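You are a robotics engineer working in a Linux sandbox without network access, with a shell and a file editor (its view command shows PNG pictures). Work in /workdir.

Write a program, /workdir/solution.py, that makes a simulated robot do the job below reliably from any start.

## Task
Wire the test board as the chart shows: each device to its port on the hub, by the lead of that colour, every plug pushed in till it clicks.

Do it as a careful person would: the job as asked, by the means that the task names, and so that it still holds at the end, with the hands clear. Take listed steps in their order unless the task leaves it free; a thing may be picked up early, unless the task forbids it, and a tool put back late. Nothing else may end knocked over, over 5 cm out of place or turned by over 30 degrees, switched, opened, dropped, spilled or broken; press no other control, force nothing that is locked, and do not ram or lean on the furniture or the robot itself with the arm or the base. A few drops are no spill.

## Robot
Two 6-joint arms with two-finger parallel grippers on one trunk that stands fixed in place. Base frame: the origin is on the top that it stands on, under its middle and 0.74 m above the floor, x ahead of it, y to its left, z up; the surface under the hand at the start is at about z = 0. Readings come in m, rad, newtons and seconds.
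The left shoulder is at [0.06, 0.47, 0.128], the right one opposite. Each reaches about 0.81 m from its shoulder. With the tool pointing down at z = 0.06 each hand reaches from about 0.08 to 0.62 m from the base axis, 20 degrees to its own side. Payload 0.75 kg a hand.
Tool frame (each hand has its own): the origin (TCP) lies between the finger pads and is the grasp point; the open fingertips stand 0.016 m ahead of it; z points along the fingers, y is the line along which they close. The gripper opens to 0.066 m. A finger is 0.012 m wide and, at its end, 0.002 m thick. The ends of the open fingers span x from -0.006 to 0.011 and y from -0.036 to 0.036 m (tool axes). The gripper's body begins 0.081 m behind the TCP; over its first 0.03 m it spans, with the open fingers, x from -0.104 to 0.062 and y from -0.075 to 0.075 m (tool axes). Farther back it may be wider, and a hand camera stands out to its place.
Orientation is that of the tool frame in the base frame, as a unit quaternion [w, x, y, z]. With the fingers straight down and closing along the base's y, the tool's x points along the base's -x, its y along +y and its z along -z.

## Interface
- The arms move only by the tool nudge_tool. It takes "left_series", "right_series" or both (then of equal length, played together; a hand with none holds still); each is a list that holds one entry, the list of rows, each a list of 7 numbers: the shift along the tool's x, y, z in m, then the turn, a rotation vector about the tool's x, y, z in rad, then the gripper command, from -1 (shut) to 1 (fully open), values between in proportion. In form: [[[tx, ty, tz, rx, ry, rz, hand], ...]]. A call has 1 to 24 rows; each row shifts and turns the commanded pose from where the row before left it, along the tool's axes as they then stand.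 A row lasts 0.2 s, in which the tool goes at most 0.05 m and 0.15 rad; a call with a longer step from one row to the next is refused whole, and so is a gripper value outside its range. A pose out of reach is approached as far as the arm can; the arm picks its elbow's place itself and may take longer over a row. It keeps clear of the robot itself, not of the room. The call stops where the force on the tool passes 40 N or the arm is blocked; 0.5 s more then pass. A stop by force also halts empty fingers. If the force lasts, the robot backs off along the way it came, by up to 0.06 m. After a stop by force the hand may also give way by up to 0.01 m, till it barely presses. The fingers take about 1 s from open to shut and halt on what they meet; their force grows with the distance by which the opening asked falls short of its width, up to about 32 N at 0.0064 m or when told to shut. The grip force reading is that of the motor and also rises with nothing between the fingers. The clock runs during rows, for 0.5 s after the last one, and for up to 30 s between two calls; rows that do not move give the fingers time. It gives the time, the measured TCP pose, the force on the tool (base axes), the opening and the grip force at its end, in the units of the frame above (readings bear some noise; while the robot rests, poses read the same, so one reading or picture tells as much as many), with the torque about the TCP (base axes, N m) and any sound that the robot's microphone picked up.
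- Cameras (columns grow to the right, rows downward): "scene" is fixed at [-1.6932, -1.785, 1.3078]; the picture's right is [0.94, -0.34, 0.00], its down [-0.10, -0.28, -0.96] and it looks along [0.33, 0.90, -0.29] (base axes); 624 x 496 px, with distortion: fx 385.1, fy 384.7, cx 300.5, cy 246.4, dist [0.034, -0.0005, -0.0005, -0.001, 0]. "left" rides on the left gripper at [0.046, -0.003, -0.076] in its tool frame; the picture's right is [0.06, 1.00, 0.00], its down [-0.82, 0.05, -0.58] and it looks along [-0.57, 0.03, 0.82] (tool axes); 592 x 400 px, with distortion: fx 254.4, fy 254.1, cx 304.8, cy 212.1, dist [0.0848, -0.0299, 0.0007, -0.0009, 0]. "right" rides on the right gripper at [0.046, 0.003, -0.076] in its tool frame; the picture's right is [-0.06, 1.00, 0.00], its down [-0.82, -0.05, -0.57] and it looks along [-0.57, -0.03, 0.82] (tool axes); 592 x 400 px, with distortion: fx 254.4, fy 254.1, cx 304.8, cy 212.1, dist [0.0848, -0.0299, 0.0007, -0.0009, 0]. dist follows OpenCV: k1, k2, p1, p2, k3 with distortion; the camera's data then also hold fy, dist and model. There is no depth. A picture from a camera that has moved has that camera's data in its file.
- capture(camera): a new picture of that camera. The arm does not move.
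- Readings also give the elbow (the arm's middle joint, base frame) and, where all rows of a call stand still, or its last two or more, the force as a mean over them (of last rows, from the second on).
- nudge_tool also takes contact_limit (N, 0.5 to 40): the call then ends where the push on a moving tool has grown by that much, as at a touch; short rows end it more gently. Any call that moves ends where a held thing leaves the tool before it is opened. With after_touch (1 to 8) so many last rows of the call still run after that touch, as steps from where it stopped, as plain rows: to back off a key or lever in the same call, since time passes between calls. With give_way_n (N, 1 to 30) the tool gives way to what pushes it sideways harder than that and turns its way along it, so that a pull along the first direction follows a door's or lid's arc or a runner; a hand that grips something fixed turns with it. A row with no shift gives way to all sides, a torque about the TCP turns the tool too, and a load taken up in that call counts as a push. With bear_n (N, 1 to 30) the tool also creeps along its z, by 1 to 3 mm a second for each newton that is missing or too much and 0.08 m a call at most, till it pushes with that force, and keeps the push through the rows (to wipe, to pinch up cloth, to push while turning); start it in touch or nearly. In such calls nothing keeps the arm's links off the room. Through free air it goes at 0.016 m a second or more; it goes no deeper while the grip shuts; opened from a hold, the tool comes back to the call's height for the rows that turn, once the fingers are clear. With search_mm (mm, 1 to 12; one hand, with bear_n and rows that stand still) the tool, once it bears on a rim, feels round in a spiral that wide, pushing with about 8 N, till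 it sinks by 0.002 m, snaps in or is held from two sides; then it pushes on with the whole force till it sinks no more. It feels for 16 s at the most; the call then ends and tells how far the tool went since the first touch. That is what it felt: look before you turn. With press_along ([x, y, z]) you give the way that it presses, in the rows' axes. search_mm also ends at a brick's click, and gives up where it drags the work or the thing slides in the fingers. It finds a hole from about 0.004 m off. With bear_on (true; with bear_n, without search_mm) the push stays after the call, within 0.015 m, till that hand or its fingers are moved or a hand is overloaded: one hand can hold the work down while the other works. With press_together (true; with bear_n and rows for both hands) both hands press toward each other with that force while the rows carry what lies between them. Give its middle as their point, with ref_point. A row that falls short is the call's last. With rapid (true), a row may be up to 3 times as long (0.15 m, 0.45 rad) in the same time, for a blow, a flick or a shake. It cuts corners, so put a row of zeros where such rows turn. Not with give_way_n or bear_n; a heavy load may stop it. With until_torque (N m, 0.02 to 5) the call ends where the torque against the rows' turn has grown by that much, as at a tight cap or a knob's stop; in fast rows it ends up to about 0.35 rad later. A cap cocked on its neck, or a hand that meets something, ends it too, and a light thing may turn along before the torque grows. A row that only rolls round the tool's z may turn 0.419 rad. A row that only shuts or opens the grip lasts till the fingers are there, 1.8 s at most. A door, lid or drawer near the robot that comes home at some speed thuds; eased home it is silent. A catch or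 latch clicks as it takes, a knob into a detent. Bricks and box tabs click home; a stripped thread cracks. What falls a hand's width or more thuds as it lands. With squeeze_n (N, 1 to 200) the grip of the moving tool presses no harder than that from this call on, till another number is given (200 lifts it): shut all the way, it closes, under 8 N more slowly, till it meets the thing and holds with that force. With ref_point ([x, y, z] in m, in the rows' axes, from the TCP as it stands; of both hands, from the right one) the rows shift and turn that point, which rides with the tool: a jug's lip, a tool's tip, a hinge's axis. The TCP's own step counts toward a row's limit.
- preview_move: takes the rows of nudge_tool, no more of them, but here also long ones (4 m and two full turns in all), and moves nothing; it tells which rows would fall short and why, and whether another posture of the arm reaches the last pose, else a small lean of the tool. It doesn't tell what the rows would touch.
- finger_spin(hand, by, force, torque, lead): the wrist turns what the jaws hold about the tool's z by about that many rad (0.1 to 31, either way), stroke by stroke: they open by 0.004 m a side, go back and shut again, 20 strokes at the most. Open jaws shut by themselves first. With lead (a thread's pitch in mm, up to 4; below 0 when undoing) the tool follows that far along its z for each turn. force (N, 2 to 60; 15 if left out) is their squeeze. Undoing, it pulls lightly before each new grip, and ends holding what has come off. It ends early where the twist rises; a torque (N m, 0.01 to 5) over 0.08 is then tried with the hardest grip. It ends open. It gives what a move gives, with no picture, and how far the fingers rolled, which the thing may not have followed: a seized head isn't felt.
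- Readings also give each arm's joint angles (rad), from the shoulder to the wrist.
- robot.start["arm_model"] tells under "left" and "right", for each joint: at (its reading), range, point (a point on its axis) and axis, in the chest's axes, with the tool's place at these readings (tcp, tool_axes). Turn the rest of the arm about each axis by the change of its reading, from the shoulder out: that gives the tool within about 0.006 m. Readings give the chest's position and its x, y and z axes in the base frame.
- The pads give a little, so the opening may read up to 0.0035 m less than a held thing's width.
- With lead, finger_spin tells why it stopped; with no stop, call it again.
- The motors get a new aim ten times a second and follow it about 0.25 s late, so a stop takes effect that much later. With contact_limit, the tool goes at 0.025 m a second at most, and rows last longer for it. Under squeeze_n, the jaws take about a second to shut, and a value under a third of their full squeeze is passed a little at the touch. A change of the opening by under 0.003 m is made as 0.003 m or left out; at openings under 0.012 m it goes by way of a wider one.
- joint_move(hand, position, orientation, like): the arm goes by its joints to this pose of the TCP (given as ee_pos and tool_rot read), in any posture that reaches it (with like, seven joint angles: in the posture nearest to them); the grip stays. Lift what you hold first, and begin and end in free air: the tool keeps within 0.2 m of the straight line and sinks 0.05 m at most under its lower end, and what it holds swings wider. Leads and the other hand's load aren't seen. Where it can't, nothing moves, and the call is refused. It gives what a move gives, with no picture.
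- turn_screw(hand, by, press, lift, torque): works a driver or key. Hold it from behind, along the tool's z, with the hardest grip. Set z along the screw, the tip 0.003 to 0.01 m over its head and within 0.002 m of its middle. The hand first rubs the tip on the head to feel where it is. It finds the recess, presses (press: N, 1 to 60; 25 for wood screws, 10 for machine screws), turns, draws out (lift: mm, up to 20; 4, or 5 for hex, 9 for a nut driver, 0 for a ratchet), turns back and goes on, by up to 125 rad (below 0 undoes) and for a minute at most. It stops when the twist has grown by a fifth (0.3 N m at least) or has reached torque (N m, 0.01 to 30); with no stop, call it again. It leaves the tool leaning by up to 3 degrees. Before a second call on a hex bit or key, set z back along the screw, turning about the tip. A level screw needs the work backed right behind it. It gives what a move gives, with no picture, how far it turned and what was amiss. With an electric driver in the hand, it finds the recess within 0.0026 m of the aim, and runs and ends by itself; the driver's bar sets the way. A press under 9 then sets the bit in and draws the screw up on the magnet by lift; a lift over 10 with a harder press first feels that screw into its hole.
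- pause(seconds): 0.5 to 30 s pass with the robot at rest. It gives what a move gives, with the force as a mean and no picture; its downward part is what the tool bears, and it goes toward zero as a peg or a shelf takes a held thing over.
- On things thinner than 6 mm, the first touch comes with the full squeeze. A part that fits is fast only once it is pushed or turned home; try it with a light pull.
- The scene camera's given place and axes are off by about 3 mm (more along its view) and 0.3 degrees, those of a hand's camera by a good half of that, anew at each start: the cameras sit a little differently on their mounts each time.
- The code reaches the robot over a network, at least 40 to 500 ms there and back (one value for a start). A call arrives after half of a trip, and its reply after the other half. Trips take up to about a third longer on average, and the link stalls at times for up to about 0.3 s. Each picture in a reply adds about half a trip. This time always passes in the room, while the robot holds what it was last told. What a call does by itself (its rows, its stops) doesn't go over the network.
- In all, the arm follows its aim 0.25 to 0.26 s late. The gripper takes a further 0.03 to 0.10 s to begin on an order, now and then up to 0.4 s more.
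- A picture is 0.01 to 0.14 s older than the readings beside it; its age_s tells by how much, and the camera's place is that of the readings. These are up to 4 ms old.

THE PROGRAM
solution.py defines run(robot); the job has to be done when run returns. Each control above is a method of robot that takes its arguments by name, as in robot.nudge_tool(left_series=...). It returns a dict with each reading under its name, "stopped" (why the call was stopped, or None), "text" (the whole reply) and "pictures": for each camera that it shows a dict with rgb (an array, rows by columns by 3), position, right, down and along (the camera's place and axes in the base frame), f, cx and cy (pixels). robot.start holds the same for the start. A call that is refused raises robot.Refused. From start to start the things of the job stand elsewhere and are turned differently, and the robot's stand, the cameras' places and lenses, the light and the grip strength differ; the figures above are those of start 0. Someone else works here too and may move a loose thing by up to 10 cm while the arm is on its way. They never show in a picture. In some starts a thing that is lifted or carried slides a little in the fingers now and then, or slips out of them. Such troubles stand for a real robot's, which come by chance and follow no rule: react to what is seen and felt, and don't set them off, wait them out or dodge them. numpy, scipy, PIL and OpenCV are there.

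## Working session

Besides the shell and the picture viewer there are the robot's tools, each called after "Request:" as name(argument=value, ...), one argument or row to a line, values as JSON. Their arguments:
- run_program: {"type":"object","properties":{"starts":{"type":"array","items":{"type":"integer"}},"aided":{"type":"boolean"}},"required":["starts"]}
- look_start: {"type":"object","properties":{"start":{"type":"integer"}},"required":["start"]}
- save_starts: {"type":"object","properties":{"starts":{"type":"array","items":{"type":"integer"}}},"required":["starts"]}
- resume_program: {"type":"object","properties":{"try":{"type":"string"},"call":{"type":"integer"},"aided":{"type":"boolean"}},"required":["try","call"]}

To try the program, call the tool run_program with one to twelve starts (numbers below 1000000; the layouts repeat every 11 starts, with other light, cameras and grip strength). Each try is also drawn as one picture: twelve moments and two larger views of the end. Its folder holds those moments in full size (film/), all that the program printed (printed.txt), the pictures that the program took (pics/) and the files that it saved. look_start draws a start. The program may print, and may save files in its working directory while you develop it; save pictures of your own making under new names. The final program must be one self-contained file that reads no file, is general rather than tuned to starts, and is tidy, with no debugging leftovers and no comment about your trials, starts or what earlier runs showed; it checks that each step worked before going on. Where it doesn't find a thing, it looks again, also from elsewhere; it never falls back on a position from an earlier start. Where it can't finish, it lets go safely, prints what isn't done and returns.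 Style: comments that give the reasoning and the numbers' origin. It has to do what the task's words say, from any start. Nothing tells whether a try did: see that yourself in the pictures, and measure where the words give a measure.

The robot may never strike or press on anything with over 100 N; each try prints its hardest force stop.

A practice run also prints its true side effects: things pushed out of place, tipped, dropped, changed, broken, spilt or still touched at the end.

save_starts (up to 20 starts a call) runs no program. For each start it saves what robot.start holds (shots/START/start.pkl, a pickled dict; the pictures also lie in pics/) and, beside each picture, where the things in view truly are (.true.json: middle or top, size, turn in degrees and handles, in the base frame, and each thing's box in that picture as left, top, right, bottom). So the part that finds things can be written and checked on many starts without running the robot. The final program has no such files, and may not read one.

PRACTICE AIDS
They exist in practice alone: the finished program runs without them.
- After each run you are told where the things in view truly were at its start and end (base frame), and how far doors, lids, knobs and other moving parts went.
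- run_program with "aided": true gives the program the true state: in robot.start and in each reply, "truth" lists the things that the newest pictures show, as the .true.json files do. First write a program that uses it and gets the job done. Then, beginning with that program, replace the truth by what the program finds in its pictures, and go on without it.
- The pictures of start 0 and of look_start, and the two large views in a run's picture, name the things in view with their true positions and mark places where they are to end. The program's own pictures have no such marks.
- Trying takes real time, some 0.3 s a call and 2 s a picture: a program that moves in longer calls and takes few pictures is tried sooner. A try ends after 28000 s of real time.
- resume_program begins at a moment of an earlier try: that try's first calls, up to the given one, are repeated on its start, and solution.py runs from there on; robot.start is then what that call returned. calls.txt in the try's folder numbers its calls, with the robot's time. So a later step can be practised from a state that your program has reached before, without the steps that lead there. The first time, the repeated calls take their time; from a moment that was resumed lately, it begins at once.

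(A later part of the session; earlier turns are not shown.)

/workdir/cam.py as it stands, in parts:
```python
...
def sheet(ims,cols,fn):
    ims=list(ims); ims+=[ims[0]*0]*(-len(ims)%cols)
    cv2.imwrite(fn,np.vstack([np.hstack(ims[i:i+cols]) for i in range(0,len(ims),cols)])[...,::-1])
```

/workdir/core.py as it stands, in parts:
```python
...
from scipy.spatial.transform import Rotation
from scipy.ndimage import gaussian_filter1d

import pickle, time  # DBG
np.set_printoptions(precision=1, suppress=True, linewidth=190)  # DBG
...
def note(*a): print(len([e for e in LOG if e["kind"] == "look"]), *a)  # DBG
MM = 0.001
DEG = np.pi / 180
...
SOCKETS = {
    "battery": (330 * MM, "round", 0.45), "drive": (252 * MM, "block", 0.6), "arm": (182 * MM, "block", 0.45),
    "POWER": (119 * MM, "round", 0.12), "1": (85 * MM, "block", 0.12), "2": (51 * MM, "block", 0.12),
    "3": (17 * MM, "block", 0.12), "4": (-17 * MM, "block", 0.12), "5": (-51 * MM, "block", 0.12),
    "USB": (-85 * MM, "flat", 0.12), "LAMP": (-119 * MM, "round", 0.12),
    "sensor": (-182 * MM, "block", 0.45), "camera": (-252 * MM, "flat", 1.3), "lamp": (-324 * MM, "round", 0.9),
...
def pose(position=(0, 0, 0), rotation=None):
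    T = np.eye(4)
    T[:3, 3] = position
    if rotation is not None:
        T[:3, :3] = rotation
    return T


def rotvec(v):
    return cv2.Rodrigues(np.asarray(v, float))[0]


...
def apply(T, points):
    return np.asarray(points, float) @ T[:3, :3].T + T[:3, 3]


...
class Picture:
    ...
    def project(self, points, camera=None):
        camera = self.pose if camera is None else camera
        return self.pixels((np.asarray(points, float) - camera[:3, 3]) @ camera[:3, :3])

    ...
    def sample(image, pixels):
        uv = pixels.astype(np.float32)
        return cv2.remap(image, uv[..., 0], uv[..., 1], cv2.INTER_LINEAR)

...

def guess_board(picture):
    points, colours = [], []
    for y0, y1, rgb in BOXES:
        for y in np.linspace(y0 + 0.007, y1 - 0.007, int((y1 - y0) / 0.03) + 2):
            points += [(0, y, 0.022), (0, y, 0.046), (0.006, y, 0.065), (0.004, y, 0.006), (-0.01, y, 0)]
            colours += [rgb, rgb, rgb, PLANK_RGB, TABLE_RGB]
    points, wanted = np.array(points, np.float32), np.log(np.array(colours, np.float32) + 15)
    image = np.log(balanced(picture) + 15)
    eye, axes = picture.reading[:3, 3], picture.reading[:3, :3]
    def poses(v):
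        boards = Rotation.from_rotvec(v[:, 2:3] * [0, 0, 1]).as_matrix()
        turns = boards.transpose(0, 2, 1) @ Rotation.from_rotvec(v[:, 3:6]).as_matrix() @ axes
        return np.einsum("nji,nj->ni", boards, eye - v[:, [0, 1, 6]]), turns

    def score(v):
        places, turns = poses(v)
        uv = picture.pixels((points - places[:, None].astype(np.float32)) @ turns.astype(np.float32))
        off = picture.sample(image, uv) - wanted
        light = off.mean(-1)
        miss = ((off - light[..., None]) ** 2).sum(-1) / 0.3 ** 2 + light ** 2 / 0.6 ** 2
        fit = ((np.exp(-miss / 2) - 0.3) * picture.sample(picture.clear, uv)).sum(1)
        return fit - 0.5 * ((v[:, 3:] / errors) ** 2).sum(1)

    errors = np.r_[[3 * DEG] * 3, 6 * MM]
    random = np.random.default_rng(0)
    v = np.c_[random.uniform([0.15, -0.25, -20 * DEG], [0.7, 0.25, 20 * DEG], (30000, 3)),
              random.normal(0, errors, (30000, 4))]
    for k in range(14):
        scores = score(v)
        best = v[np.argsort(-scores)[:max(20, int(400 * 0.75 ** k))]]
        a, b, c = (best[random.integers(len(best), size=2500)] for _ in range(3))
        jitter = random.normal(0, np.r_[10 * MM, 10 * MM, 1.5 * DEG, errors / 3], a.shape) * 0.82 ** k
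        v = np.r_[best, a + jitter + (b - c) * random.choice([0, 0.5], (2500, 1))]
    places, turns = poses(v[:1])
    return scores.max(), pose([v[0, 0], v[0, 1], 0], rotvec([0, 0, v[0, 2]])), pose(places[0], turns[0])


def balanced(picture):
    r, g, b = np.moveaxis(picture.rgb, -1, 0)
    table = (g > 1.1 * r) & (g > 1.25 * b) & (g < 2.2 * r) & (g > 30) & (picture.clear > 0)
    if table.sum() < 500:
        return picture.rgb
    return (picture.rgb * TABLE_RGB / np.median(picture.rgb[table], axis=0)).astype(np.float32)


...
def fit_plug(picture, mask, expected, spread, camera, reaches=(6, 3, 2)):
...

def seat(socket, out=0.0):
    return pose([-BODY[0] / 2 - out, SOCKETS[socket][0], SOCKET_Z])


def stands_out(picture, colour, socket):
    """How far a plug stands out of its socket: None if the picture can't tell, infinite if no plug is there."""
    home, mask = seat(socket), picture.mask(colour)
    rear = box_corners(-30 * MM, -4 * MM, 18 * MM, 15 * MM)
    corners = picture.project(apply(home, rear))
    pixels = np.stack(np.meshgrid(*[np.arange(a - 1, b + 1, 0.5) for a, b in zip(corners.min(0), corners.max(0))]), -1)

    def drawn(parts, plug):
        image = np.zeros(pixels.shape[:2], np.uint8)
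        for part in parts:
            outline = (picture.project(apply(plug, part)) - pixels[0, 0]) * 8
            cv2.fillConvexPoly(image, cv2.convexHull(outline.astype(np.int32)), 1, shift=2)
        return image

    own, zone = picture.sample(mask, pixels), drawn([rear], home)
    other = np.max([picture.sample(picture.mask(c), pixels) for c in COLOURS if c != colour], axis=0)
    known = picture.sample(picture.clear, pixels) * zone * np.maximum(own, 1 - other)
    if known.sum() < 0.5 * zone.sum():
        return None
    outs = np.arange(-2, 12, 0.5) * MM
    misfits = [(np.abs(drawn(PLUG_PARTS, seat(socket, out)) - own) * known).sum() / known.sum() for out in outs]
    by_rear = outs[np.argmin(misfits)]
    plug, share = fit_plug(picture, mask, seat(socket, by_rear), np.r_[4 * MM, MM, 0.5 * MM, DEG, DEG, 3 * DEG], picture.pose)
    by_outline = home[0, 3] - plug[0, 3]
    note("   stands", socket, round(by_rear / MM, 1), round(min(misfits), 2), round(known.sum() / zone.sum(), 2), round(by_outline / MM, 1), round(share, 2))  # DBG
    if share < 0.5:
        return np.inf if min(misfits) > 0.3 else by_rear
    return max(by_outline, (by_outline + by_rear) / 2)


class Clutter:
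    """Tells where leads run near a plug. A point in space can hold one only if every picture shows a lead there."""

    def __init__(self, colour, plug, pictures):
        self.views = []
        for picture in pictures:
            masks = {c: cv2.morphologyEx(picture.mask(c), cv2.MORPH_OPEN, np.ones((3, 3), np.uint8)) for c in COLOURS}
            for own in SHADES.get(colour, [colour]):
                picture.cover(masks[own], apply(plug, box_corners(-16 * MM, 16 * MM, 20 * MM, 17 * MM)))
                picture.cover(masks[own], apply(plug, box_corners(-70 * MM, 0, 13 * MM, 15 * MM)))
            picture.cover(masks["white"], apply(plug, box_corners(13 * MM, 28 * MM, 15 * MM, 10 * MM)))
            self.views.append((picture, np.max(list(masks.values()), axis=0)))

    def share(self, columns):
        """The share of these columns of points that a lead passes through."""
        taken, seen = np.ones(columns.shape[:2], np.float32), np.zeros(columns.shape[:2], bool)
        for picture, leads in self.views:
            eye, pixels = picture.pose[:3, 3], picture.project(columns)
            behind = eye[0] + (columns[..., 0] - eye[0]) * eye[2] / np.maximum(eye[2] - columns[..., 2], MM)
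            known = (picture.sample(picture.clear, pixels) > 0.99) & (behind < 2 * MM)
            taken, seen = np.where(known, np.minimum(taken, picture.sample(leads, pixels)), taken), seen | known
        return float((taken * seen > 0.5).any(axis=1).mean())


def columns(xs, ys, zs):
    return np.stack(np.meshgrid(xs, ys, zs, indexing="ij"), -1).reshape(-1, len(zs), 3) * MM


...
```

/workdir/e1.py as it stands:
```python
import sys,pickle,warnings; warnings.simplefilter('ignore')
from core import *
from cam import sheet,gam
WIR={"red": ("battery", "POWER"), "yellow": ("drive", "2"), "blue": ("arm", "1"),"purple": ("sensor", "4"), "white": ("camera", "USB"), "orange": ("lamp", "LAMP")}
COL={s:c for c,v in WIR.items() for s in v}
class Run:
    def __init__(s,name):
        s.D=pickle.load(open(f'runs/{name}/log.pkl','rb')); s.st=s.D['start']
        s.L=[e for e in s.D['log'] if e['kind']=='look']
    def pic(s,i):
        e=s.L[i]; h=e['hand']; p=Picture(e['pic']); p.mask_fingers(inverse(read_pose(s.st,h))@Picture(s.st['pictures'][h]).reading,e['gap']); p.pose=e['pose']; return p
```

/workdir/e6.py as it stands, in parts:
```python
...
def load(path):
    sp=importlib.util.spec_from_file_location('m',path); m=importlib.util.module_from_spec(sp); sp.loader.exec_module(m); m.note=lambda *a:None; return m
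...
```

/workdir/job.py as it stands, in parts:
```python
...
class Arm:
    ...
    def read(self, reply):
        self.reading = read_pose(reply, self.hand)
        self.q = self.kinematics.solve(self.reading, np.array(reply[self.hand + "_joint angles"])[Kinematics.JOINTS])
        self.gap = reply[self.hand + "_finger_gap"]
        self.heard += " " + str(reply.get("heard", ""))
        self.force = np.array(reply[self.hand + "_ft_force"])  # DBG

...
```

View /workdir/v/a.png

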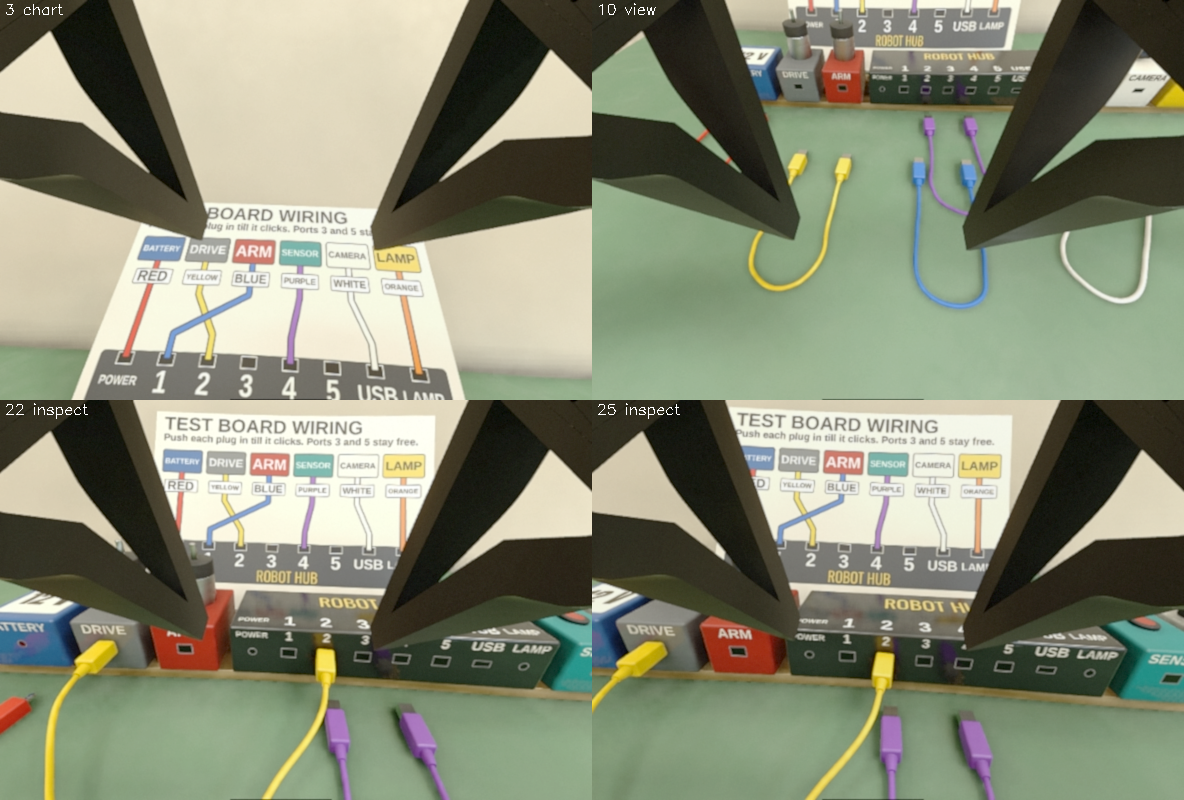

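```bash
cd /workdir && python3 - <<'E'
import pickle,numpy as np
P=pickle.load(open('layouts.pkl','rb'))
for s,d in P.items():
    print(s,[(k[0],t['centre'],t.get('yaw'),t.get('tilt'),t.get('size')) for k,t in d.items() if 'plug' not in k[0]])
E
cat > c1.py <<'E'
from e1 import *
ims=[]
for name in ('013_start4','013_start6','013_start9','013_start3'):
    R=Run(name)
    for i,e in enumerate(R.L):
        if e['tag']!='chart': continue
        p=R.pic(i); lean=float(sys.argv[2])*DEG
        v=np.arange(.14,-.14,-.001); u=np.arange(.25,-.27,-.001)
        pts=np.stack(np.broadcast_arrays(float(sys.argv[1])+v[:,None]*np.sin(lean),u[None],.133+v[:,None]*np.cos(lean)),-1)
        im=p.sample(p.rgb,p.project(pts)).astype(np.uint8)
        for x in range(0,520,50): im[::4,x]=(255,0,0)
        for y in range(0,280,50): im[y,::4]=(255,0,0)
        ims.append(im)
sheet(ims,2,'v/a.png')
E
python3 c1.py 0.222 22
```

```text
0 [('red', [0.302, 0.359, 0.007], -91.0, 90, [0.015, 0.014, 0.046]), ('red', [0.3, 0.297, 0.007], -91.0, 90, [0.015, 0.014, 0.046]), ('blue', [0.3, 0.17, 0.007], -97.0, 90, [0.015, 0.014, 0.05]), ('blue', [0.292, 0.108, 0.007], -97.0, 90, [0.015, 0.014, 0.05]), ('purple', [0.219, -0.042, 0.007], -116.0, 90, [0.015, 0.014, 0.05]), ('purple', [0.192, -0.098, 0.007], -116.0, 90, [0.015, 0.014, 0.05]), ('white', [0.284, -0.072, 0.007], -77.0, 90, [0.015, 0.014, 0.046]), ('white', [0.298, -0.132, 0.007], -77.0, 90, [0.015, 0.014, 0.046]), ('orange', [0.261, -0.329, 0.007], -111.0, 90, [0.015, 0.014, 0.046]), ('orange', [0.239, -0.387, 0.007], -111.0, 90, [0.015, 0.014, 0.046]), ('wiring chart', [0.577, -0.059, 0.133], -88.0, 0, [0.42, 0.193, 0.265]), ('yellow', [0.18, 0.197, 0.007], -77.0, 90, [0.015, 0.014, 0.05]), ('yellow', [0.194, 0.136, 0.007], -77.0, 90, [0.015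, 0.014, 0.05])]
1 [('yellow', [0.127, 0.2, 0.007], -84.0, 90, [0.015, 0.014, 0.05]), ('yellow', [0.133, 0.139, 0.007], -84.0, 90, [0.015, 0.014, 0.05]), ('blue', [0.204, 0.149, 0.007], -119.0, 90, [0.015, 0.014, 0.05]), ('blue', [0.175, 0.094, 0.007], -119.0, 90, [0.015, 0.014, 0.05]), ('purple', [0.223, -0.017, 0.007], -95.0, 90, [0.015, 0.014, 0.05]), ('purple', [0.218, -0.079, 0.007], -95.0, 90, [0.015, 0.014, 0.05]), ('orange', [0.214, -0.158, 0.007], -69.0, 90, [0.015, 0.014, 0.046]), ('orange', [0.236, -0.216, 0.007], -69.0, 90, [0.015, 0.014, 0.046]), ('wiring chart', [0.515, -0.134, 0.133], -91.0, 0, [0.42, 0.193, 0.265]), ('red', [0.128, 0.342, 0.007], -66.0, 90, [0.015, 0.014, 0.046]), ('red', [0.154, 0.285, 0.007], -66.0, 90, [0.015, 0.014, 0.046]), ('white', [0.15, -0.184, 0.007], -93.0, 90, [0.015, 0.014, 0.046]), ('white', [0.147, -0.246, 0.007], -93.0, 90, [0.015, 0.014, 0.046])]
2 [('red', [0.258, 0.374, 0.007], -77.0, 90, [0.015, 0.014, 0.046]), ('red', [0.277, 0.314, 0.007], -81.0, 90, [0.015, 0.014, 0.046]), ('yellow', [0.267, 0.255, 0.007], -119.0, 88, [0.015, 0.014, 0.05]), ('yellow', [0.231, 0.208, 0.007], -122.0, 90, [0.015, 0.014, 0.05]), ('blue', [0.344, 0.213, 0.007], -116.0, 90, [0.015, 0.014, 0.05]), ('blue', [0.317, 0.157, 0.007], -116.0, 90, [0.015, 0.014, 0.05]), ('purple', [0.3, -0.007, 0.007], -85.0, 90, [0.015, 0.014, 0.05]), ('purple', [0.305, -0.069, 0.007], -85.0, 90, [0.015, 0.014, 0.05]), ('white', [0.273, -0.105, 0.007], -94.0, 90, [0.015, 0.014, 0.046]), ('white', [0.268, -0.167, 0.007], -94.0, 90, [0.015, 0.014, 0.046]), ('orange', [0.285, -0.248, 0.007], -119.0, 90, [0.015, 0.014, 0.046]), ('orange', [0.255, -0.302, 0.007], -119.0, 90, [0.015, 0.014, 0.046])]
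3 [('red', [0.137, 0.247, 0.007], -87.0, 90, [0.015, 0.014, 0.046]), ('red', [0.14, 0.185, 0.007], -87.0, 90, [0.015, 0.014, 0.046]), ('yellow', [0.219, 0.131, 0.007], -77.0, 90, [0.015, 0.014, 0.05]), ('yellow', [0.233, 0.071, 0.007], -77.0, 90, [0.015, 0.014, 0.05]), ('blue', [0.215, 0.02, 0.007], -83.0, 90, [0.015, 0.014, 0.05]), ('blue', [0.223, -0.041, 0.007], -83.0, 90, [0.015, 0.014, 0.05]), ('purple', [0.228, -0.123, 0.007], -111.0, 90, [0.015, 0.014, 0.05]), ('purple', [0.206, -0.181, 0.007], -111.0, 90, [0.015, 0.014, 0.05]), ('white', [0.231, -0.282, 0.007], -93.0, 90, [0.015, 0.014, 0.046]), ('white', [0.228, -0.344, 0.007], -93.0, 90, [0.015, 0.014, 0.046])]
4 [('red', [0.456, 0.321, 0.007], -100.0, 90, [0.015, 0.014, 0.046]), ('red', [0.445, 0.26, 0.007], -100.0, 90, [0.015, 0.014, 0.046]), ('yellow', [0.356, 0.175, 0.007], -95.0, 90, [0.015, 0.014, 0.05]), ('yellow', [0.351, 0.113, 0.007], -95.0, 90, [0.015, 0.014, 0.05]), ('blue', [0.348, 0.014, 0.007], -92.0, 90, [0.015, 0.014, 0.05]), ('blue', [0.347, -0.048, 0.007], -92.0, 88, [0.015, 0.014, 0.05]), ('purple', [0.448, -0.006, 0.007], -89.0, 90, [0.015, 0.014, 0.05]), ('purple', [0.449, -0.068, 0.007], -89.0, 90, [0.015, 0.014, 0.05]), ('white', [0.361, -0.198, 0.007], -123.0, 90, [0.015, 0.014, 0.046]), ('white', [0.328, -0.25, 0.007], -123.0, 90, [0.015, 0.014, 0.046]), ('orange', [0.379, -0.347, 0.007], -93.0, 90, [0.015, 0.014, 0.046])]
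5 [('red', [0.221, 0.378, 0.007], -74.0, 90, [0.015, 0.014, 0.046]), ('red', [0.238, 0.318, 0.007], -74.0, 90, [0.015, 0.014, 0.046]), ('yellow', [0.25, 0.251, 0.007], -81.0, 90, [0.015, 0.014, 0.05]), ('yellow', [0.26, 0.19, 0.007], -81.0, 90, [0.015, 0.014, 0.05]), ('blue', [0.25, 0.121, 0.007], -85.0, 90, [0.015, 0.014, 0.05]), ('blue', [0.255, 0.059, 0.007], -85.0, 90, [0.015, 0.014, 0.05]), ('purple', [0.219, -0.011, 0.007], -92.0, 90, [0.015, 0.014, 0.05]), ('purple', [0.218, -0.073, 0.007], -92.0, 90, [0.015, 0.014, 0.05]), ('white', [0.245, -0.123, 0.007], -79.0, 90, [0.015, 0.014, 0.046]), ('white', [0.256, -0.184, 0.007], -79.0, 90, [0.015, 0.014, 0.046])]
6 [('red', [0.428, 0.326, 0.007], -77.0, 90, [0.015, 0.014, 0.046]), ('red', [0.443, 0.266, 0.007], -77.0, 90, [0.015, 0.014, 0.046]), ('yellow', [0.441, 0.179, 0.007], -100.0, 90, [0.015, 0.014, 0.05]), ('yellow', [0.43, 0.118, 0.007], -100.0, 90, [0.015, 0.014, 0.05]), ('blue', [0.411, 0.054, 0.007], -66.0, 90, [0.015, 0.014, 0.05]), ('blue', [0.436, -0.003, 0.007], -66.0, 90, [0.015, 0.014, 0.05]), ('purple', [0.367, -0.097, 0.007], -92.0, 90, [0.015, 0.014, 0.05]), ('purple', [0.365, -0.159, 0.007], -92.0, 90, [0.015, 0.014, 0.05]), ('white', [0.437, -0.202, 0.007], -117.0, 90, [0.015, 0.014, 0.046]), ('white', [0.409, -0.258, 0.007], -117.0, 90, [0.015, 0.014, 0.046]), ('orange', [0.402, -0.336, 0.007], -81.0, 90, [0.015, 0.014, 0.046]), ('orange', [0.411, -0.398, 0.007], -81.0, 90, [0.015, 0.014, 0.046])]
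7 [('red', [0.194, 0.315, 0.007], -70.0, 90, [0.015, 0.014, 0.046]), ('red', [0.215, 0.257, 0.007], -70.0, 90, [0.015, 0.014, 0.046]), ('yellow', [0.164, 0.199, 0.007], -81.0, 90, [0.015, 0.014, 0.05]), ('yellow', [0.174, 0.138, 0.007], -81.0, 90, [0.015, 0.014, 0.05]), ('blue', [0.236, 0.083, 0.007], -91.0, 90, [0.015, 0.014, 0.05]), ('blue', [0.236, 0.021, 0.007], -91.0, 90, [0.015, 0.014, 0.05]), ('purple', [0.287, -0.029, 0.007], -93.0, 90, [0.015, 0.014, 0.05]), ('purple', [0.284, -0.091, 0.007], -93.0, 90, [0.015, 0.014, 0.05]), ('white', [0.151, -0.159, 0.007], -62.0, 90, [0.015, 0.014, 0.046]), ('white', [0.181, -0.213, 0.007], -62.0, 90, [0.015, 0.014, 0.046])]
8 [('red', [0.353, 0.346, 0.007], -99.0, 90, [0.015, 0.014, 0.046]), ('red', [0.344, 0.284, 0.007], -99.0, 90, [0.015, 0.014, 0.046]), ('yellow', [0.248, 0.199, 0.007], -109.0, 90, [0.015, 0.014, 0.05]), ('blue', [0.295, 0.068, 0.007], -93.0, 90, [0.015, 0.014, 0.05]), ('blue', [0.292, 0.006, 0.007], -92.0, 90, [0.015, 0.014, 0.05]), ('purple', [0.331, -0.041, 0.007], -102.0, 90, [0.015, 0.014, 0.05]), ('purple', [0.318, -0.102, 0.007], -102.0, 90, [0.015, 0.014, 0.05]), ('orange', [0.336, -0.212, 0.007], -121.0, 90, [0.015, 0.014, 0.046]), ('orange', [0.304, -0.265, 0.007], -121.0, 90, [0.015, 0.014, 0.046]), ('yellow', [0.227, 0.14, 0.007], -109.0, 90, [0.015, 0.014, 0.05]), ('wiring chart', [0.641, 0.041, 0.133], -90.0, 0, [0.42, 0.193, 0.265]), ('white', [0.238, -0.139, 0.007], -88.0, 90, [0.015, 0.014, 0.046]), ('white', [0.24, -0.201, 0.007], -88.0, 90, [0.015, 0.014, 0.046])]
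9 [('red', [0.376, 0.397, 0.007], -85.0, 90, [0.015, 0.014, 0.046]), ('red', [0.382, 0.335, 0.007], -84.0, 90, [0.015, 0.014, 0.046]), ('yellow', [0.327, 0.19, 0.007], -95.0, 90, [0.015, 0.014, 0.05]), ('yellow', [0.322, 0.128, 0.007], -95.0, 90, [0.015, 0.014, 0.05]), ('blue', [0.401, 0.165, 0.007], -101.0, 90, [0.015, 0.014, 0.05]), ('blue', [0.389, 0.104, 0.007], -101.0, 90, [0.015, 0.014, 0.05]), ('purple', [0.337, -0.03, 0.007], -103.0, 90, [0.015, 0.014, 0.05]), ('purple', [0.324, -0.09, 0.007], -103.0, 90, [0.015, 0.014, 0.05]), ('white', [0.339, -0.16, 0.007], -77.0, 90, [0.015, 0.014, 0.046]), ('white', [0.353, -0.22, 0.007], -77.0, 90, [0.015, 0.014, 0.046]), ('orange', [0.381, -0.331, 0.007], -68.0, 90, [0.015, 0.014, 0.046]), ('orange', [0.405, -0.388, 0.007], -67.0, 90, [0.015, 0.014, 0.046])]
10 [('yellow', [0.293, 0.124, 0.007], -98.0, 90, [0.015, 0.014, 0.05]), ('yellow', [0.285, 0.063, 0.007], -97.0, 90, [0.015, 0.014, 0.05]), ('blue', [0.27, 0.018, 0.007], -92.0, 90, [0.015, 0.014, 0.05]), ('blue', [0.267, -0.044, 0.007], -92.0, 90, [0.015, 0.014, 0.05]), ('purple', [0.317, -0.089, 0.007], -86.0, 90, [0.015, 0.014, 0.05]), ('purple', [0.322, -0.151, 0.007], -86.0, 90, [0.015, 0.014, 0.05]), ('white', [0.357, -0.23, 0.007], -93.0, 90, [0.015, 0.014, 0.046]), ('white', [0.354, -0.292, 0.007], -93.0, 90, [0.015, 0.014, 0.046]), ('orange', [0.344, -0.448, 0.007], -68.0, 90, [0.015, 0.014, 0.046]), ('orange', [0.368, -0.505, 0.007], -68.0, 90, [0.015, 0.014, 0.046]), ('wiring chart', [0.618, -0.037, 0.133], -91.0, 0, [0.42, 0.193, 0.265]), ('red', [0.307, 0.247, 0.007], -103.0, 90, [0.015, 0.014, 0.046]), ('red', [0.293, 0.187, 0.007], -103.0, 90, [0.015, 0.014, 0.046])]
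```

View /workdir/v/a.png

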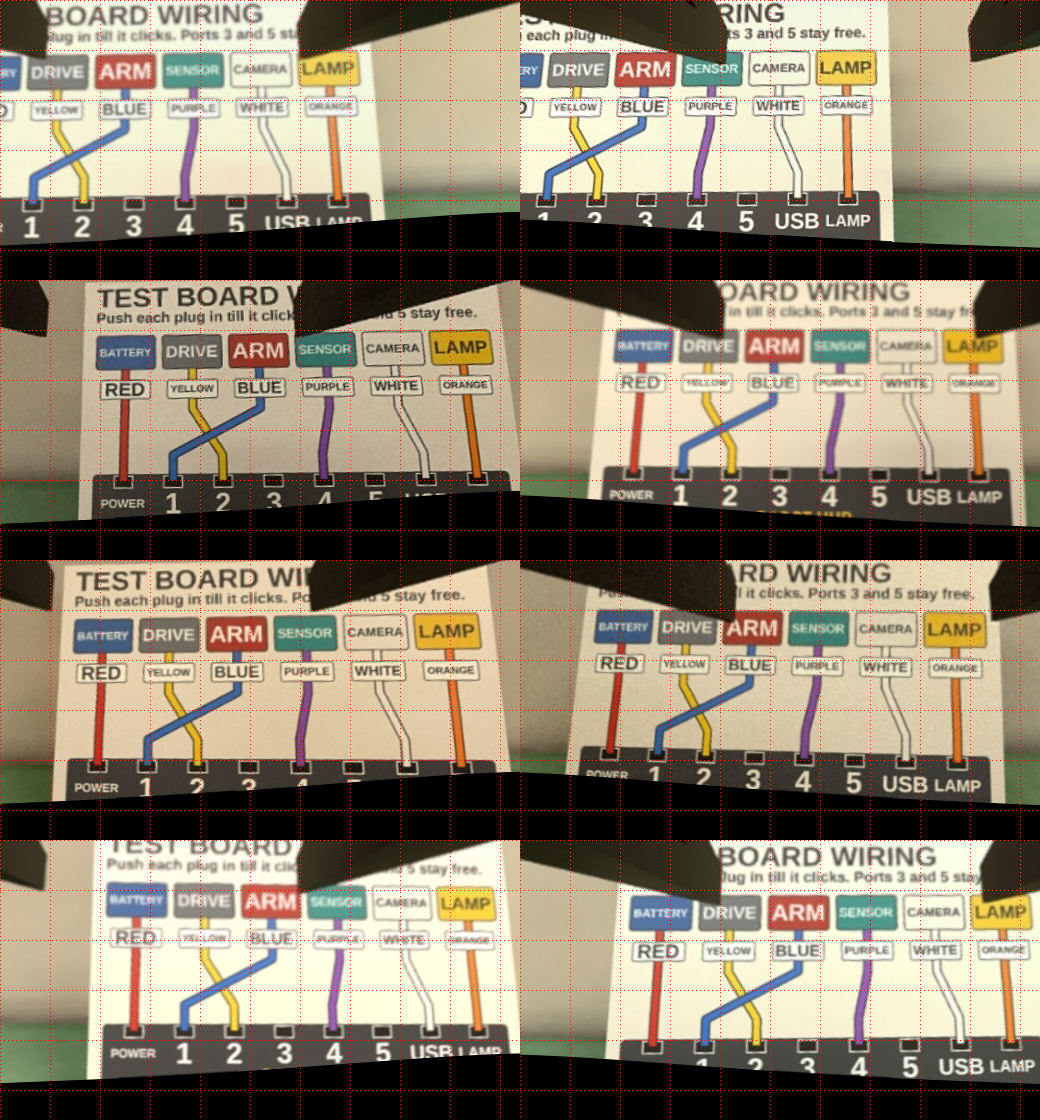

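```bash
cd /workdir && cat > c2.py <<'E'
from e1 import *
from scipy.optimize import least_squares
R=Run('013_start9'); i=[i for i,e in enumerate(R.L) if e['tag']=='inspect'][0]
R=Run('013_start4'); i=21
p=R.pic(i); ims=[]
for x0,lean in ((.222,27),):
    lean*=DEG
    v=np.arange(.15,-.15,-.0005); u=np.arange(.35,-.15,-.0005)
    pts=np.stack(np.broadcast_arrays(x0+v[:,None]*np.sin(lean),u[None],.133+v[:,None]*np.cos(lean)),-1)
    im=p.sample(p.rgb,p.project(pts)).astype(np.uint8)
    for x in range(0,1000,100): im[::4,x]=(255,0,0)
    for y in range(0,600,100): im[y,::4]=(255,0,0)
    ims.append(im)
sheet(ims,1,'v/a.png')
E
python3 c2.py
```

```text
(no output)
```

View /workdir/v/a.png

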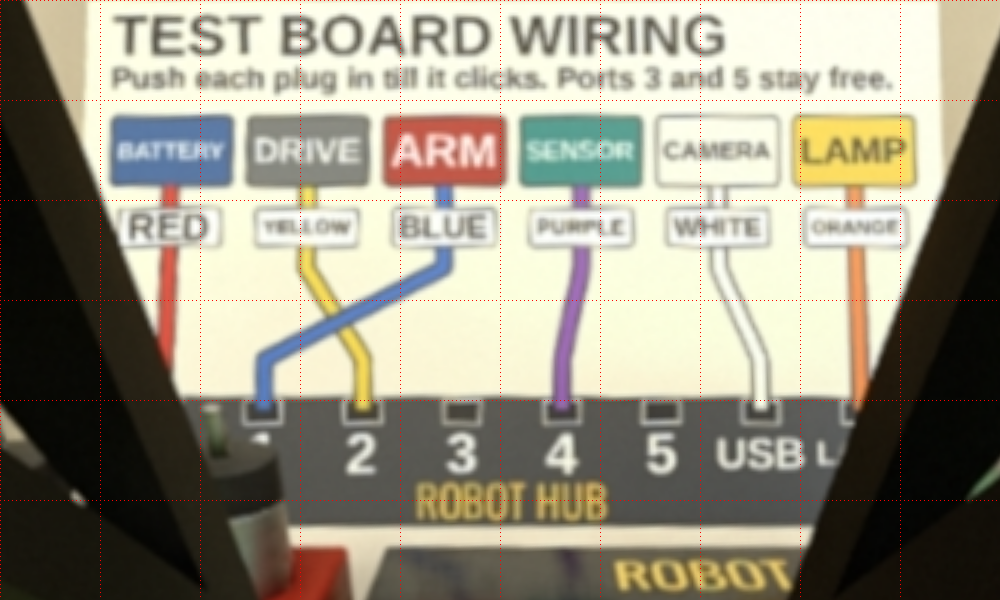

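```bash
cd /workdir && python3 - <<'E'
c=open('core.py').read()
def rep(a,b):
    global c
    assert c.count(a)==1,(c.count(a),a)
    c=c.replace(a,b)
def block(start,end,new):
    global c
    a=c.index(start); b=c.index(end,a)
    c=c[:a]+new+c[b:]
rep('from scipy.ndimage import gaussian_filter1d\n','from scipy.ndimage import gaussian_filter1d\nfrom scipy.optimize import linear_sum_assignment\n')
rep('def guess_board(picture):','''def evolve(score, trials, jitter, random):
    """Searches for the row with the highest score by breeding from the best ones. Gives that row and its score."""
    for k in range(14):
        scores = score(trials)
        best = trials[np.argsort(-scores)[:max(20, int(400 * 0.75 ** k))]]
        a, b, c = (best[random.integers(len(best), size=2500)] for _ in range(3))
        trials = np.r_[best, a + random.normal(0, jitter, a.shape) * 0.82 ** k + (b - c) * random.choice([0, 0.5], (2500, 1))]
    return trials[0], scores.max()


def likeness(off):
    """How well colours agree, from the difference of their logarithms. Brightness counts less than hue."""
    light = off.mean(-1)
    return np.exp(-(((off - light[..., None]) ** 2).sum(-1) / 0.3 ** 2 + light ** 2 / 0.6 ** 2) / 2) - 0.3


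def guess_board(picture):''')
block('        off = picture.sample(image, uv) - wanted','        return fit - 0.5','''        fit = (likeness(picture.sample(image, uv) - wanted) * picture.sample(picture.clear, uv)).sum(1)
''')
block('    for k in range(14):\n        scores = score(v)','def balanced','''    v, best = evolve(score, v, np.r_[10 * MM, 10 * MM, 1.5 * DEG, errors / 3], random)
    places, turns = poses(v[None])
    return best, pose([v[0], v[1], 0], rotvec([0, 0, v[2]])), pose(places[0], turns[0])


''')
rep('def seat(socket, out=0.0):','''DEVICES = ["battery", "drive", "arm", "sensor", "camera", "lamp"]
PORTS = ["POWER", "1", "2", "3", "4", "5", "USB", "LAMP"]
DEVICE_INKS = [(0.3, 0.42, 0.7), (0.52, 0.51, 0.53), (0.8, 0.28, 0.26), (0.28, 0.6, 0.6), (1, 1, 1), (1, 0.82, 0.28)]
DEVICE_U, PORT_U = (2.5 - np.arange(6)) * 67.4, (3.5 - np.arange(8)) * 49.0
LINE_HUES = {"red": 3, "orange": 25, "yellow": 50, "blue": 215, "purple": 280}


def read_chart(picture):
    """The wiring as {colour: (device, port)}, or None if this picture doesn't show it beyond doubt."""
    marks = [(u + du, v, ink) for u, ink in zip(DEVICE_U, DEVICE_INKS) for du in (-25, 0, 25) for v in (-12, 12)]
    marks += [(u + du, v, (1, 1, 1)) for u in DEVICE_U for du, v in ((-20, -22), (20, -22), (-34, 0), (34, 0), (0, 22))]
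    for u in np.r_[PORT_U - 20, PORT_U + 20]:
        marks += [(u, -116, (1, 1, 1)), (u, -126, (0.28, 0.27, 0.28))]
    places, inks = np.array([m[:2] for m in marks], float), np.log(np.array([m[2] for m in marks], np.float32) + 0.1)
    usual, spread = np.array([0.255, 0, 0.199, 0, 27 * DEG]), np.array([0.02, 0.1, 0.01, 4 * DEG, 3 * DEG])

    def pixels(v, places):
        x, y, z, yaw, lean = v.T[:, :, None].astype(np.float32)
        left, up = places.T.astype(np.float32) * MM
        back = up * np.sin(lean)
        points = [x + back * np.cos(yaw) - left * np.sin(yaw), y + back * np.sin(yaw) + left * np.cos(yaw), z + up * np.cos(lean)]
        return picture.project(np.stack(points, -1))

    grid = lambda us, vs: np.array(list(itertools.product(us, vs)), float)
    middle = picture.sample(picture.rgb, pixels(usual[None], grid(range(-80, 81, 4), range(-110, -20, 4))))[0]
    rgb = picture.rgb / np.median(middle[middle.sum(1) >= np.median(middle.sum(1))], axis=0)
    image = np.log(rgb + 0.1)

    def score(v):
        uv = pixels(v, places)
        fit = (likeness(picture.sample(image, uv) - inks) * picture.sample(picture.clear, uv)).sum(1)
        return fit - 0.5 * (((v - usual) / spread) ** 2).sum(1)

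    random = np.random.default_rng(0)
    chart, best = evolve(score, random.normal(usual, spread, (20000, 5)), spread / 5, random)
    note("chart", np.r_[chart[:3] / MM, chart[3:] / DEG], round(best / len(marks), 2))  # DBG
    if best < 0.3 * len(marks):
        return None
    ends = []
    for names, us, vs in ((DEVICES, DEVICE_U, (-51, -53, -55)), (PORTS, PORT_U, (-106, -110, -114))):
        misfits = []
        for u in us:
            uv = pixels(chart[None], grid(u + np.arange(-16, 17), vs)).reshape(-1, len(vs), 2)
            if picture.sample(picture.clear, uv).min() < 1:
                return None
            across = picture.sample(rgb, uv).mean(1)
            across /= np.maximum(across[:3].mean(0), across[-3:].mean(0))
            hues, saturations, _ = cv2.cvtColor(across[None, 8:-8], cv2.COLOR_RGB2HSV)[0].T
            hue, saturation = hues[np.argmax(saturations)], saturations.max()
            coloured, outlined = np.clip(saturation / 0.25 - 0.5, 0, 1), np.clip((1 - across[6:-6].mean(1).min()) / 0.08, 0, 1)
            misfits.append([min(abs((hue - h + 180) % 360 - 180) / 40, 1) + 1 - coloured for h in LINE_HUES.values()] + [coloured + 1 - outlined])
        colours, chosen = linear_sum_assignment(np.transpose(misfits))
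        note("   ", [names[k] for k in chosen], np.transpose(misfits)[colours, chosen] * 10, np.array(misfits)[:, -1] * 10)  # DBG
        if np.transpose(misfits)[colours, chosen].max() > 0.6:
            return None
        ends.append([names[k] for k in chosen])
    wiring = dict(zip([*LINE_HUES, "white"], zip(*ends)))
    return wiring if all(SOCKETS[device][1] == SOCKETS[port][1] for device, port in wiring.values()) else None


def seat(socket, out=0.0):''')
block('def stands_out(','class Clutter','''def stands_out(picture, colour, socket):
    """How far a plug stands out of its socket: None if the picture can't tell, infinite if no plug is there."""
    mask, spread = picture.mask(colour), np.r_[3 * MM, MM, 0.5 * MM, DEG, DEG, 3 * DEG]
    fits = [fit_plug(picture, mask, seat(socket, out * MM), spread, picture.pose) for out in (0, 4, 8)]
    plug, share = max(fits, key=lambda fit: fit[1])
    top = picture.project(apply(seat(socket), columns(np.arange(-12, 3, 2), np.arange(-4, 5, 2), [7])))
    note("   stands", socket, [(round((seat(socket)[0, 3] - p[0, 3]) / MM, 1), round(s, 2)) for p, s in fits], round(picture.sample(mask, top).mean(), 2))  # DBG
    if share > 0.6:
        return seat(socket)[0, 3] - plug[0, 3]
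    return np.inf if picture.sample(picture.clear, top).min() > 0.99 and picture.sample(mask, top).mean() < 0.3 else None


''')
open('core.py','w').write(c)
E
cat > c3.py <<'E'
from e1 import *
import time
for name in sys.argv[1:]:
    R=Run(name)
    for i,e in enumerate(R.L):
        if e['tag']=='chart':
            t=time.time(); print(name,i,read_chart(R.pic(i))==WIR,round(time.time()-t,1))
E
python3 c3.py 013_start4 013_start6 013_start9 013_start3
cat > c4.py <<'E'
from e1 import *
import core
for name in sys.argv[1:]:
    R=Run(name)
    for i,e in enumerate(R.L):
        if e['tag']=='inspect':
            for s in e['seated']:
                p=R.pic(i)
                if abs(SOCKETS[s][0]-p.pose[1,3])<.06:
                    print(name,i,end=' '); stands_out(p,COL[s],s)
                    p.pose=pose([-.004,0,0])@p.pose; print('     shifted',end=' '); stands_out(p,COL[s],s)
E
python3 c4.py 013_start4 013_start6 013_start9 013_start3 012_start3 012_start4 | sed 's/np.float64//g'
```

```text
0 chart [248.4383  89.9014 196.9587   1.1662  27.271 ] 0.64
0     ['battery', 'lamp', 'drive', 'arm', 'sensor', 'camera'] [0.1957 1.0633 0.1193 1.9872 2.5387 0.    ] [10. 10. 10. 10.  0. 10.]
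0     ['POWER', 'LAMP', '2', '1', '4', 'USB'] [0.2437 0.0119 0.0196 1.7187 3.3422 0.    ] [10.     10.     10.      8.5624 10.      9.3023  0.     10.    ]
013_start4 2 True 2.9
0 chart [251.3846  93.4776 198.5617  -0.111   26.8131] 0.63
0     ['battery', 'lamp', 'drive', 'arm', 'sensor', 'camera'] [0.5147 0.6835 0.0825 1.8872 2.5261 0.    ] [10. 10. 10. 10.  0. 10.]
013_start4 12 False 1.0
0 chart [247.2047 -43.2756 196.7469   0.8738  27.0868] 0.67
0     ['battery', 'lamp', 'drive', 'arm', 'sensor', 'camera'] [0.2929 0.8409 0.0485 1.4128 3.1326 1.6703] [10.     10.     10.     10.      1.6703 10.    ]
0     ['POWER', 'LAMP', '2', '1', '4', 'USB'] [0.7398 1.0387 0.4413 0.9485 3.0858 0.7934] [10.     10.     10.      8.336  10.      6.945   0.7934 10.    ]
013_start6 2 True 1.0
0 chart [257.2716 -36.0837 199.0638  -2.1306  27.0851] 0.66
0     ['battery', 'lamp', 'drive', 'arm', 'sensor', 'camera'] [0.2312 0.3885 0.1091 1.6473 3.3988 0.    ] [10. 10. 10. 10.  0. 10.]
0     ['POWER', 'LAMP', '2', '1', '4', 'USB'] [0.656  0.7456 0.045  1.3461 3.1503 0.    ] [10.     10.     10.      7.1952 10.      6.7581  0.     10.    ]
013_start6 8 True 1.0
0 chart [240.2243 -20.9582 196.6564  -0.8337  27.4787] 0.67
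0     ['battery', 'lamp', 'drive', 'arm', 'sensor', 'camera'] [0.7595 0.0158 0.0047 1.2761 3.224  0.    ] [10. 10. 10. 10.  0. 10.]
0     ['POWER', 'LAMP', '2', '1', '4', 'USB'] [0.8372 0.5765 0.1227 1.09   3.0827 0.    ] [10.     10.     10.      8.7319 10.      9.4821  0.     10.    ]
013_start9 2 True 1.0
0 chart [251.6863 -13.8456 197.0794  -2.5404  26.7327] 0.67
0     ['battery', 'lamp', 'drive', 'arm', 'sensor', 'camera'] [0.768  0.3346 0.0243 1.1678 3.2012 0.    ] [10. 10. 10. 10.  0. 10.]
0     ['POWER', 'LAMP', '2', '1', '4', 'USB'] [0.8348 0.4234 0.1791 0.8224 3.0597 0.    ] [10.     10.     10.      8.5543 10.      7.7061  0.     10.    ]
013_start9 10 True 1.3
0 chart [261.0755 -55.1942 203.4751  -0.0152  27.4904] 0.65
0     ['battery', 'lamp', 'drive', 'arm', 'sensor', 'camera'] [0.2059 0.1493 0.0709 1.7715 1.4411 0.    ] [10. 10. 10. 10.  0. 10.]
0     ['POWER', 'LAMP', '2', '1', '4', 'USB'] [0.2329 0.2116 0.1463 1.6287 1.8609 0.    ] [10.     10.     10.      9.5819 10.      9.3437  0.     10.    ]
013_start3 2 True 1.6
0 chart [243.4058 -62.7503 195.7387   2.3409  27.044 ] 0.66
0     ['battery', 'lamp', 'drive', 'arm', 'sensor', 'camera'] [0.04   0.2051 0.0781 1.6757 2.652  0.    ] [10. 10. 10. 10.  0. 10.]
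0     ['POWER', 'LAMP', '2', '1', '4', 'USB'] [0.2402 0.1905 0.3144 1.2052 3.0822 0.    ] [10.     10.     10.      9.6279 10.      8.9535  0.     10.    ]
013_start3 8 True 1.0
013_start4 21 0    stands 2 [((0.0), (0.96)), ((0.2), (0.96)), ((0.3), (0.96))] 1.0
     shifted 0    stands 2 [((3.8), (0.96)), ((4.0), (0.96)), ((4.2), (0.96))] 1.0
013_start4 22 0    stands drive [((-0.4), (0.95)), ((-0.3), (0.95)), ((9.8), (0.36))] 1.0
     shifted 0    stands drive [((3.6), (0.95)), ((3.6), (0.95)), ((3.7), (0.95))] 1.0
013_start4 23 0    stands 2 [((-0.2), (0.98)), ((-0.0), (0.98)), ((0.1), (1.0))] 1.0
     shifted 0    stands 2 [((3.7), (0.98)), ((3.8), (0.98)), ((4.0), (0.98))] 1.0
013_start4 24 0    stands 2 [((-0.0), (0.96)), ((0.1), (0.96)), ((0.3), (0.96))] 1.0
     shifted 0    stands 2 [((3.8), (0.96)), ((4.0), (0.96)), ((4.1), (0.96))] 1.0
013_start4 26 0    stands 2 [((0.1), (0.96)), ((0.2), (0.96)), ((0.4), (0.96))] 1.0
     shifted 0    stands 2 [((3.9), (0.96)), ((4.1), (0.96)), ((4.2), (0.96))] 1.0
013_start4 27 0    stands drive [((-0.4), (1.0)), ((-0.4), (1.0)), ((7.5), (0.43))] 1.0
     shifted 0    stands drive [((3.5), (0.98)), ((3.6), (1.0)), ((3.6), (1.0))] 1.0
013_start6 17 0    stands 2 [((-0.3), (1.0)), ((-0.3), (1.0)), ((3.8), (0.56))] 1.0
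     shifted 0    stands 2 [((3.6), (1.0)), ((3.7), (1.0)), ((3.7), (1.0))] 1.0
013_start6 18 0    stands drive [((-0.5), (1.0)), ((-0.5), (1.0)), ((4.3), (0.52))] 1.0
     shifted 0    stands drive [((3.5), (1.0)), ((3.5), (1.0)), ((3.5), (1.0))] 1.0
013_start9 19 0    stands 2 [((-0.1), (0.96)), ((-0.2), (0.74)), ((12.3), (0.23))] 1.0
     shifted 0    stands 2 [((3.8), (0.96)), ((3.9), (0.96)), ((3.8), (0.74))] 1.0
013_start9 20 0    stands drive [((-0.4), (1.0)), ((-0.4), (1.0)), ((5.4), (0.45))] 1.0
     shifted 0    stands drive [((3.6), (1.0)), ((3.6), (1.0)), ((3.6), (1.0))] 1.0
013_start3 17 0    stands 2 [((-0.2), (1.0)), ((-0.2), (1.0)), ((0.5), (0.59))] 1.0
     shifted 0    stands 2 [((3.8), (1.0)), ((3.8), (1.0)), ((3.8), (1.0))] 1.0
013_start3 18 0    stands drive [((-0.5), (0.98)), ((-0.5), (0.98)), ((7.9), (0.43))] 1.0
     shifted 0    stands drive [((3.5), (0.98)), ((3.5), (0.98)), ((3.5), (0.98))] 1.0
012_start3 23 0    stands sensor [((-0.7), (0.98)), ((-0.6), (0.98)), ((2.9), (0.52))] 1.0
     shifted 0    stands sensor [((3.3), (0.98)), ((3.3), (0.98)), ((3.4), (0.98))] 1.0
012_start3 24 0    stands 4 [((-0.7), (0.96)), ((-0.7), (0.96)), ((4.0), (0.5))] 1.0
     shifted 0    stands 4 [((3.3), (0.96)), ((3.3), (0.96)), ((3.3), (0.96))] 1.0
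012_start4 17 0    stands sensor [((-0.5), (0.96)), ((-0.5), (1.0)), ((2.2), (0.55))] 1.0
     shifted 0    stands sensor [((3.5), (0.98)), ((3.5), (0.96)), ((3.5), (1.0))] 1.0
012_start4 18 0    stands 4 [((-0.3), (1.0)), ((-0.3), (1.0)), ((3.2), (0.56))] 1.0
     shifted 0    stands 4 [((3.7), (1.0)), ((3.7), (1.0)), ((3.7), (1.0))] 1.0
```

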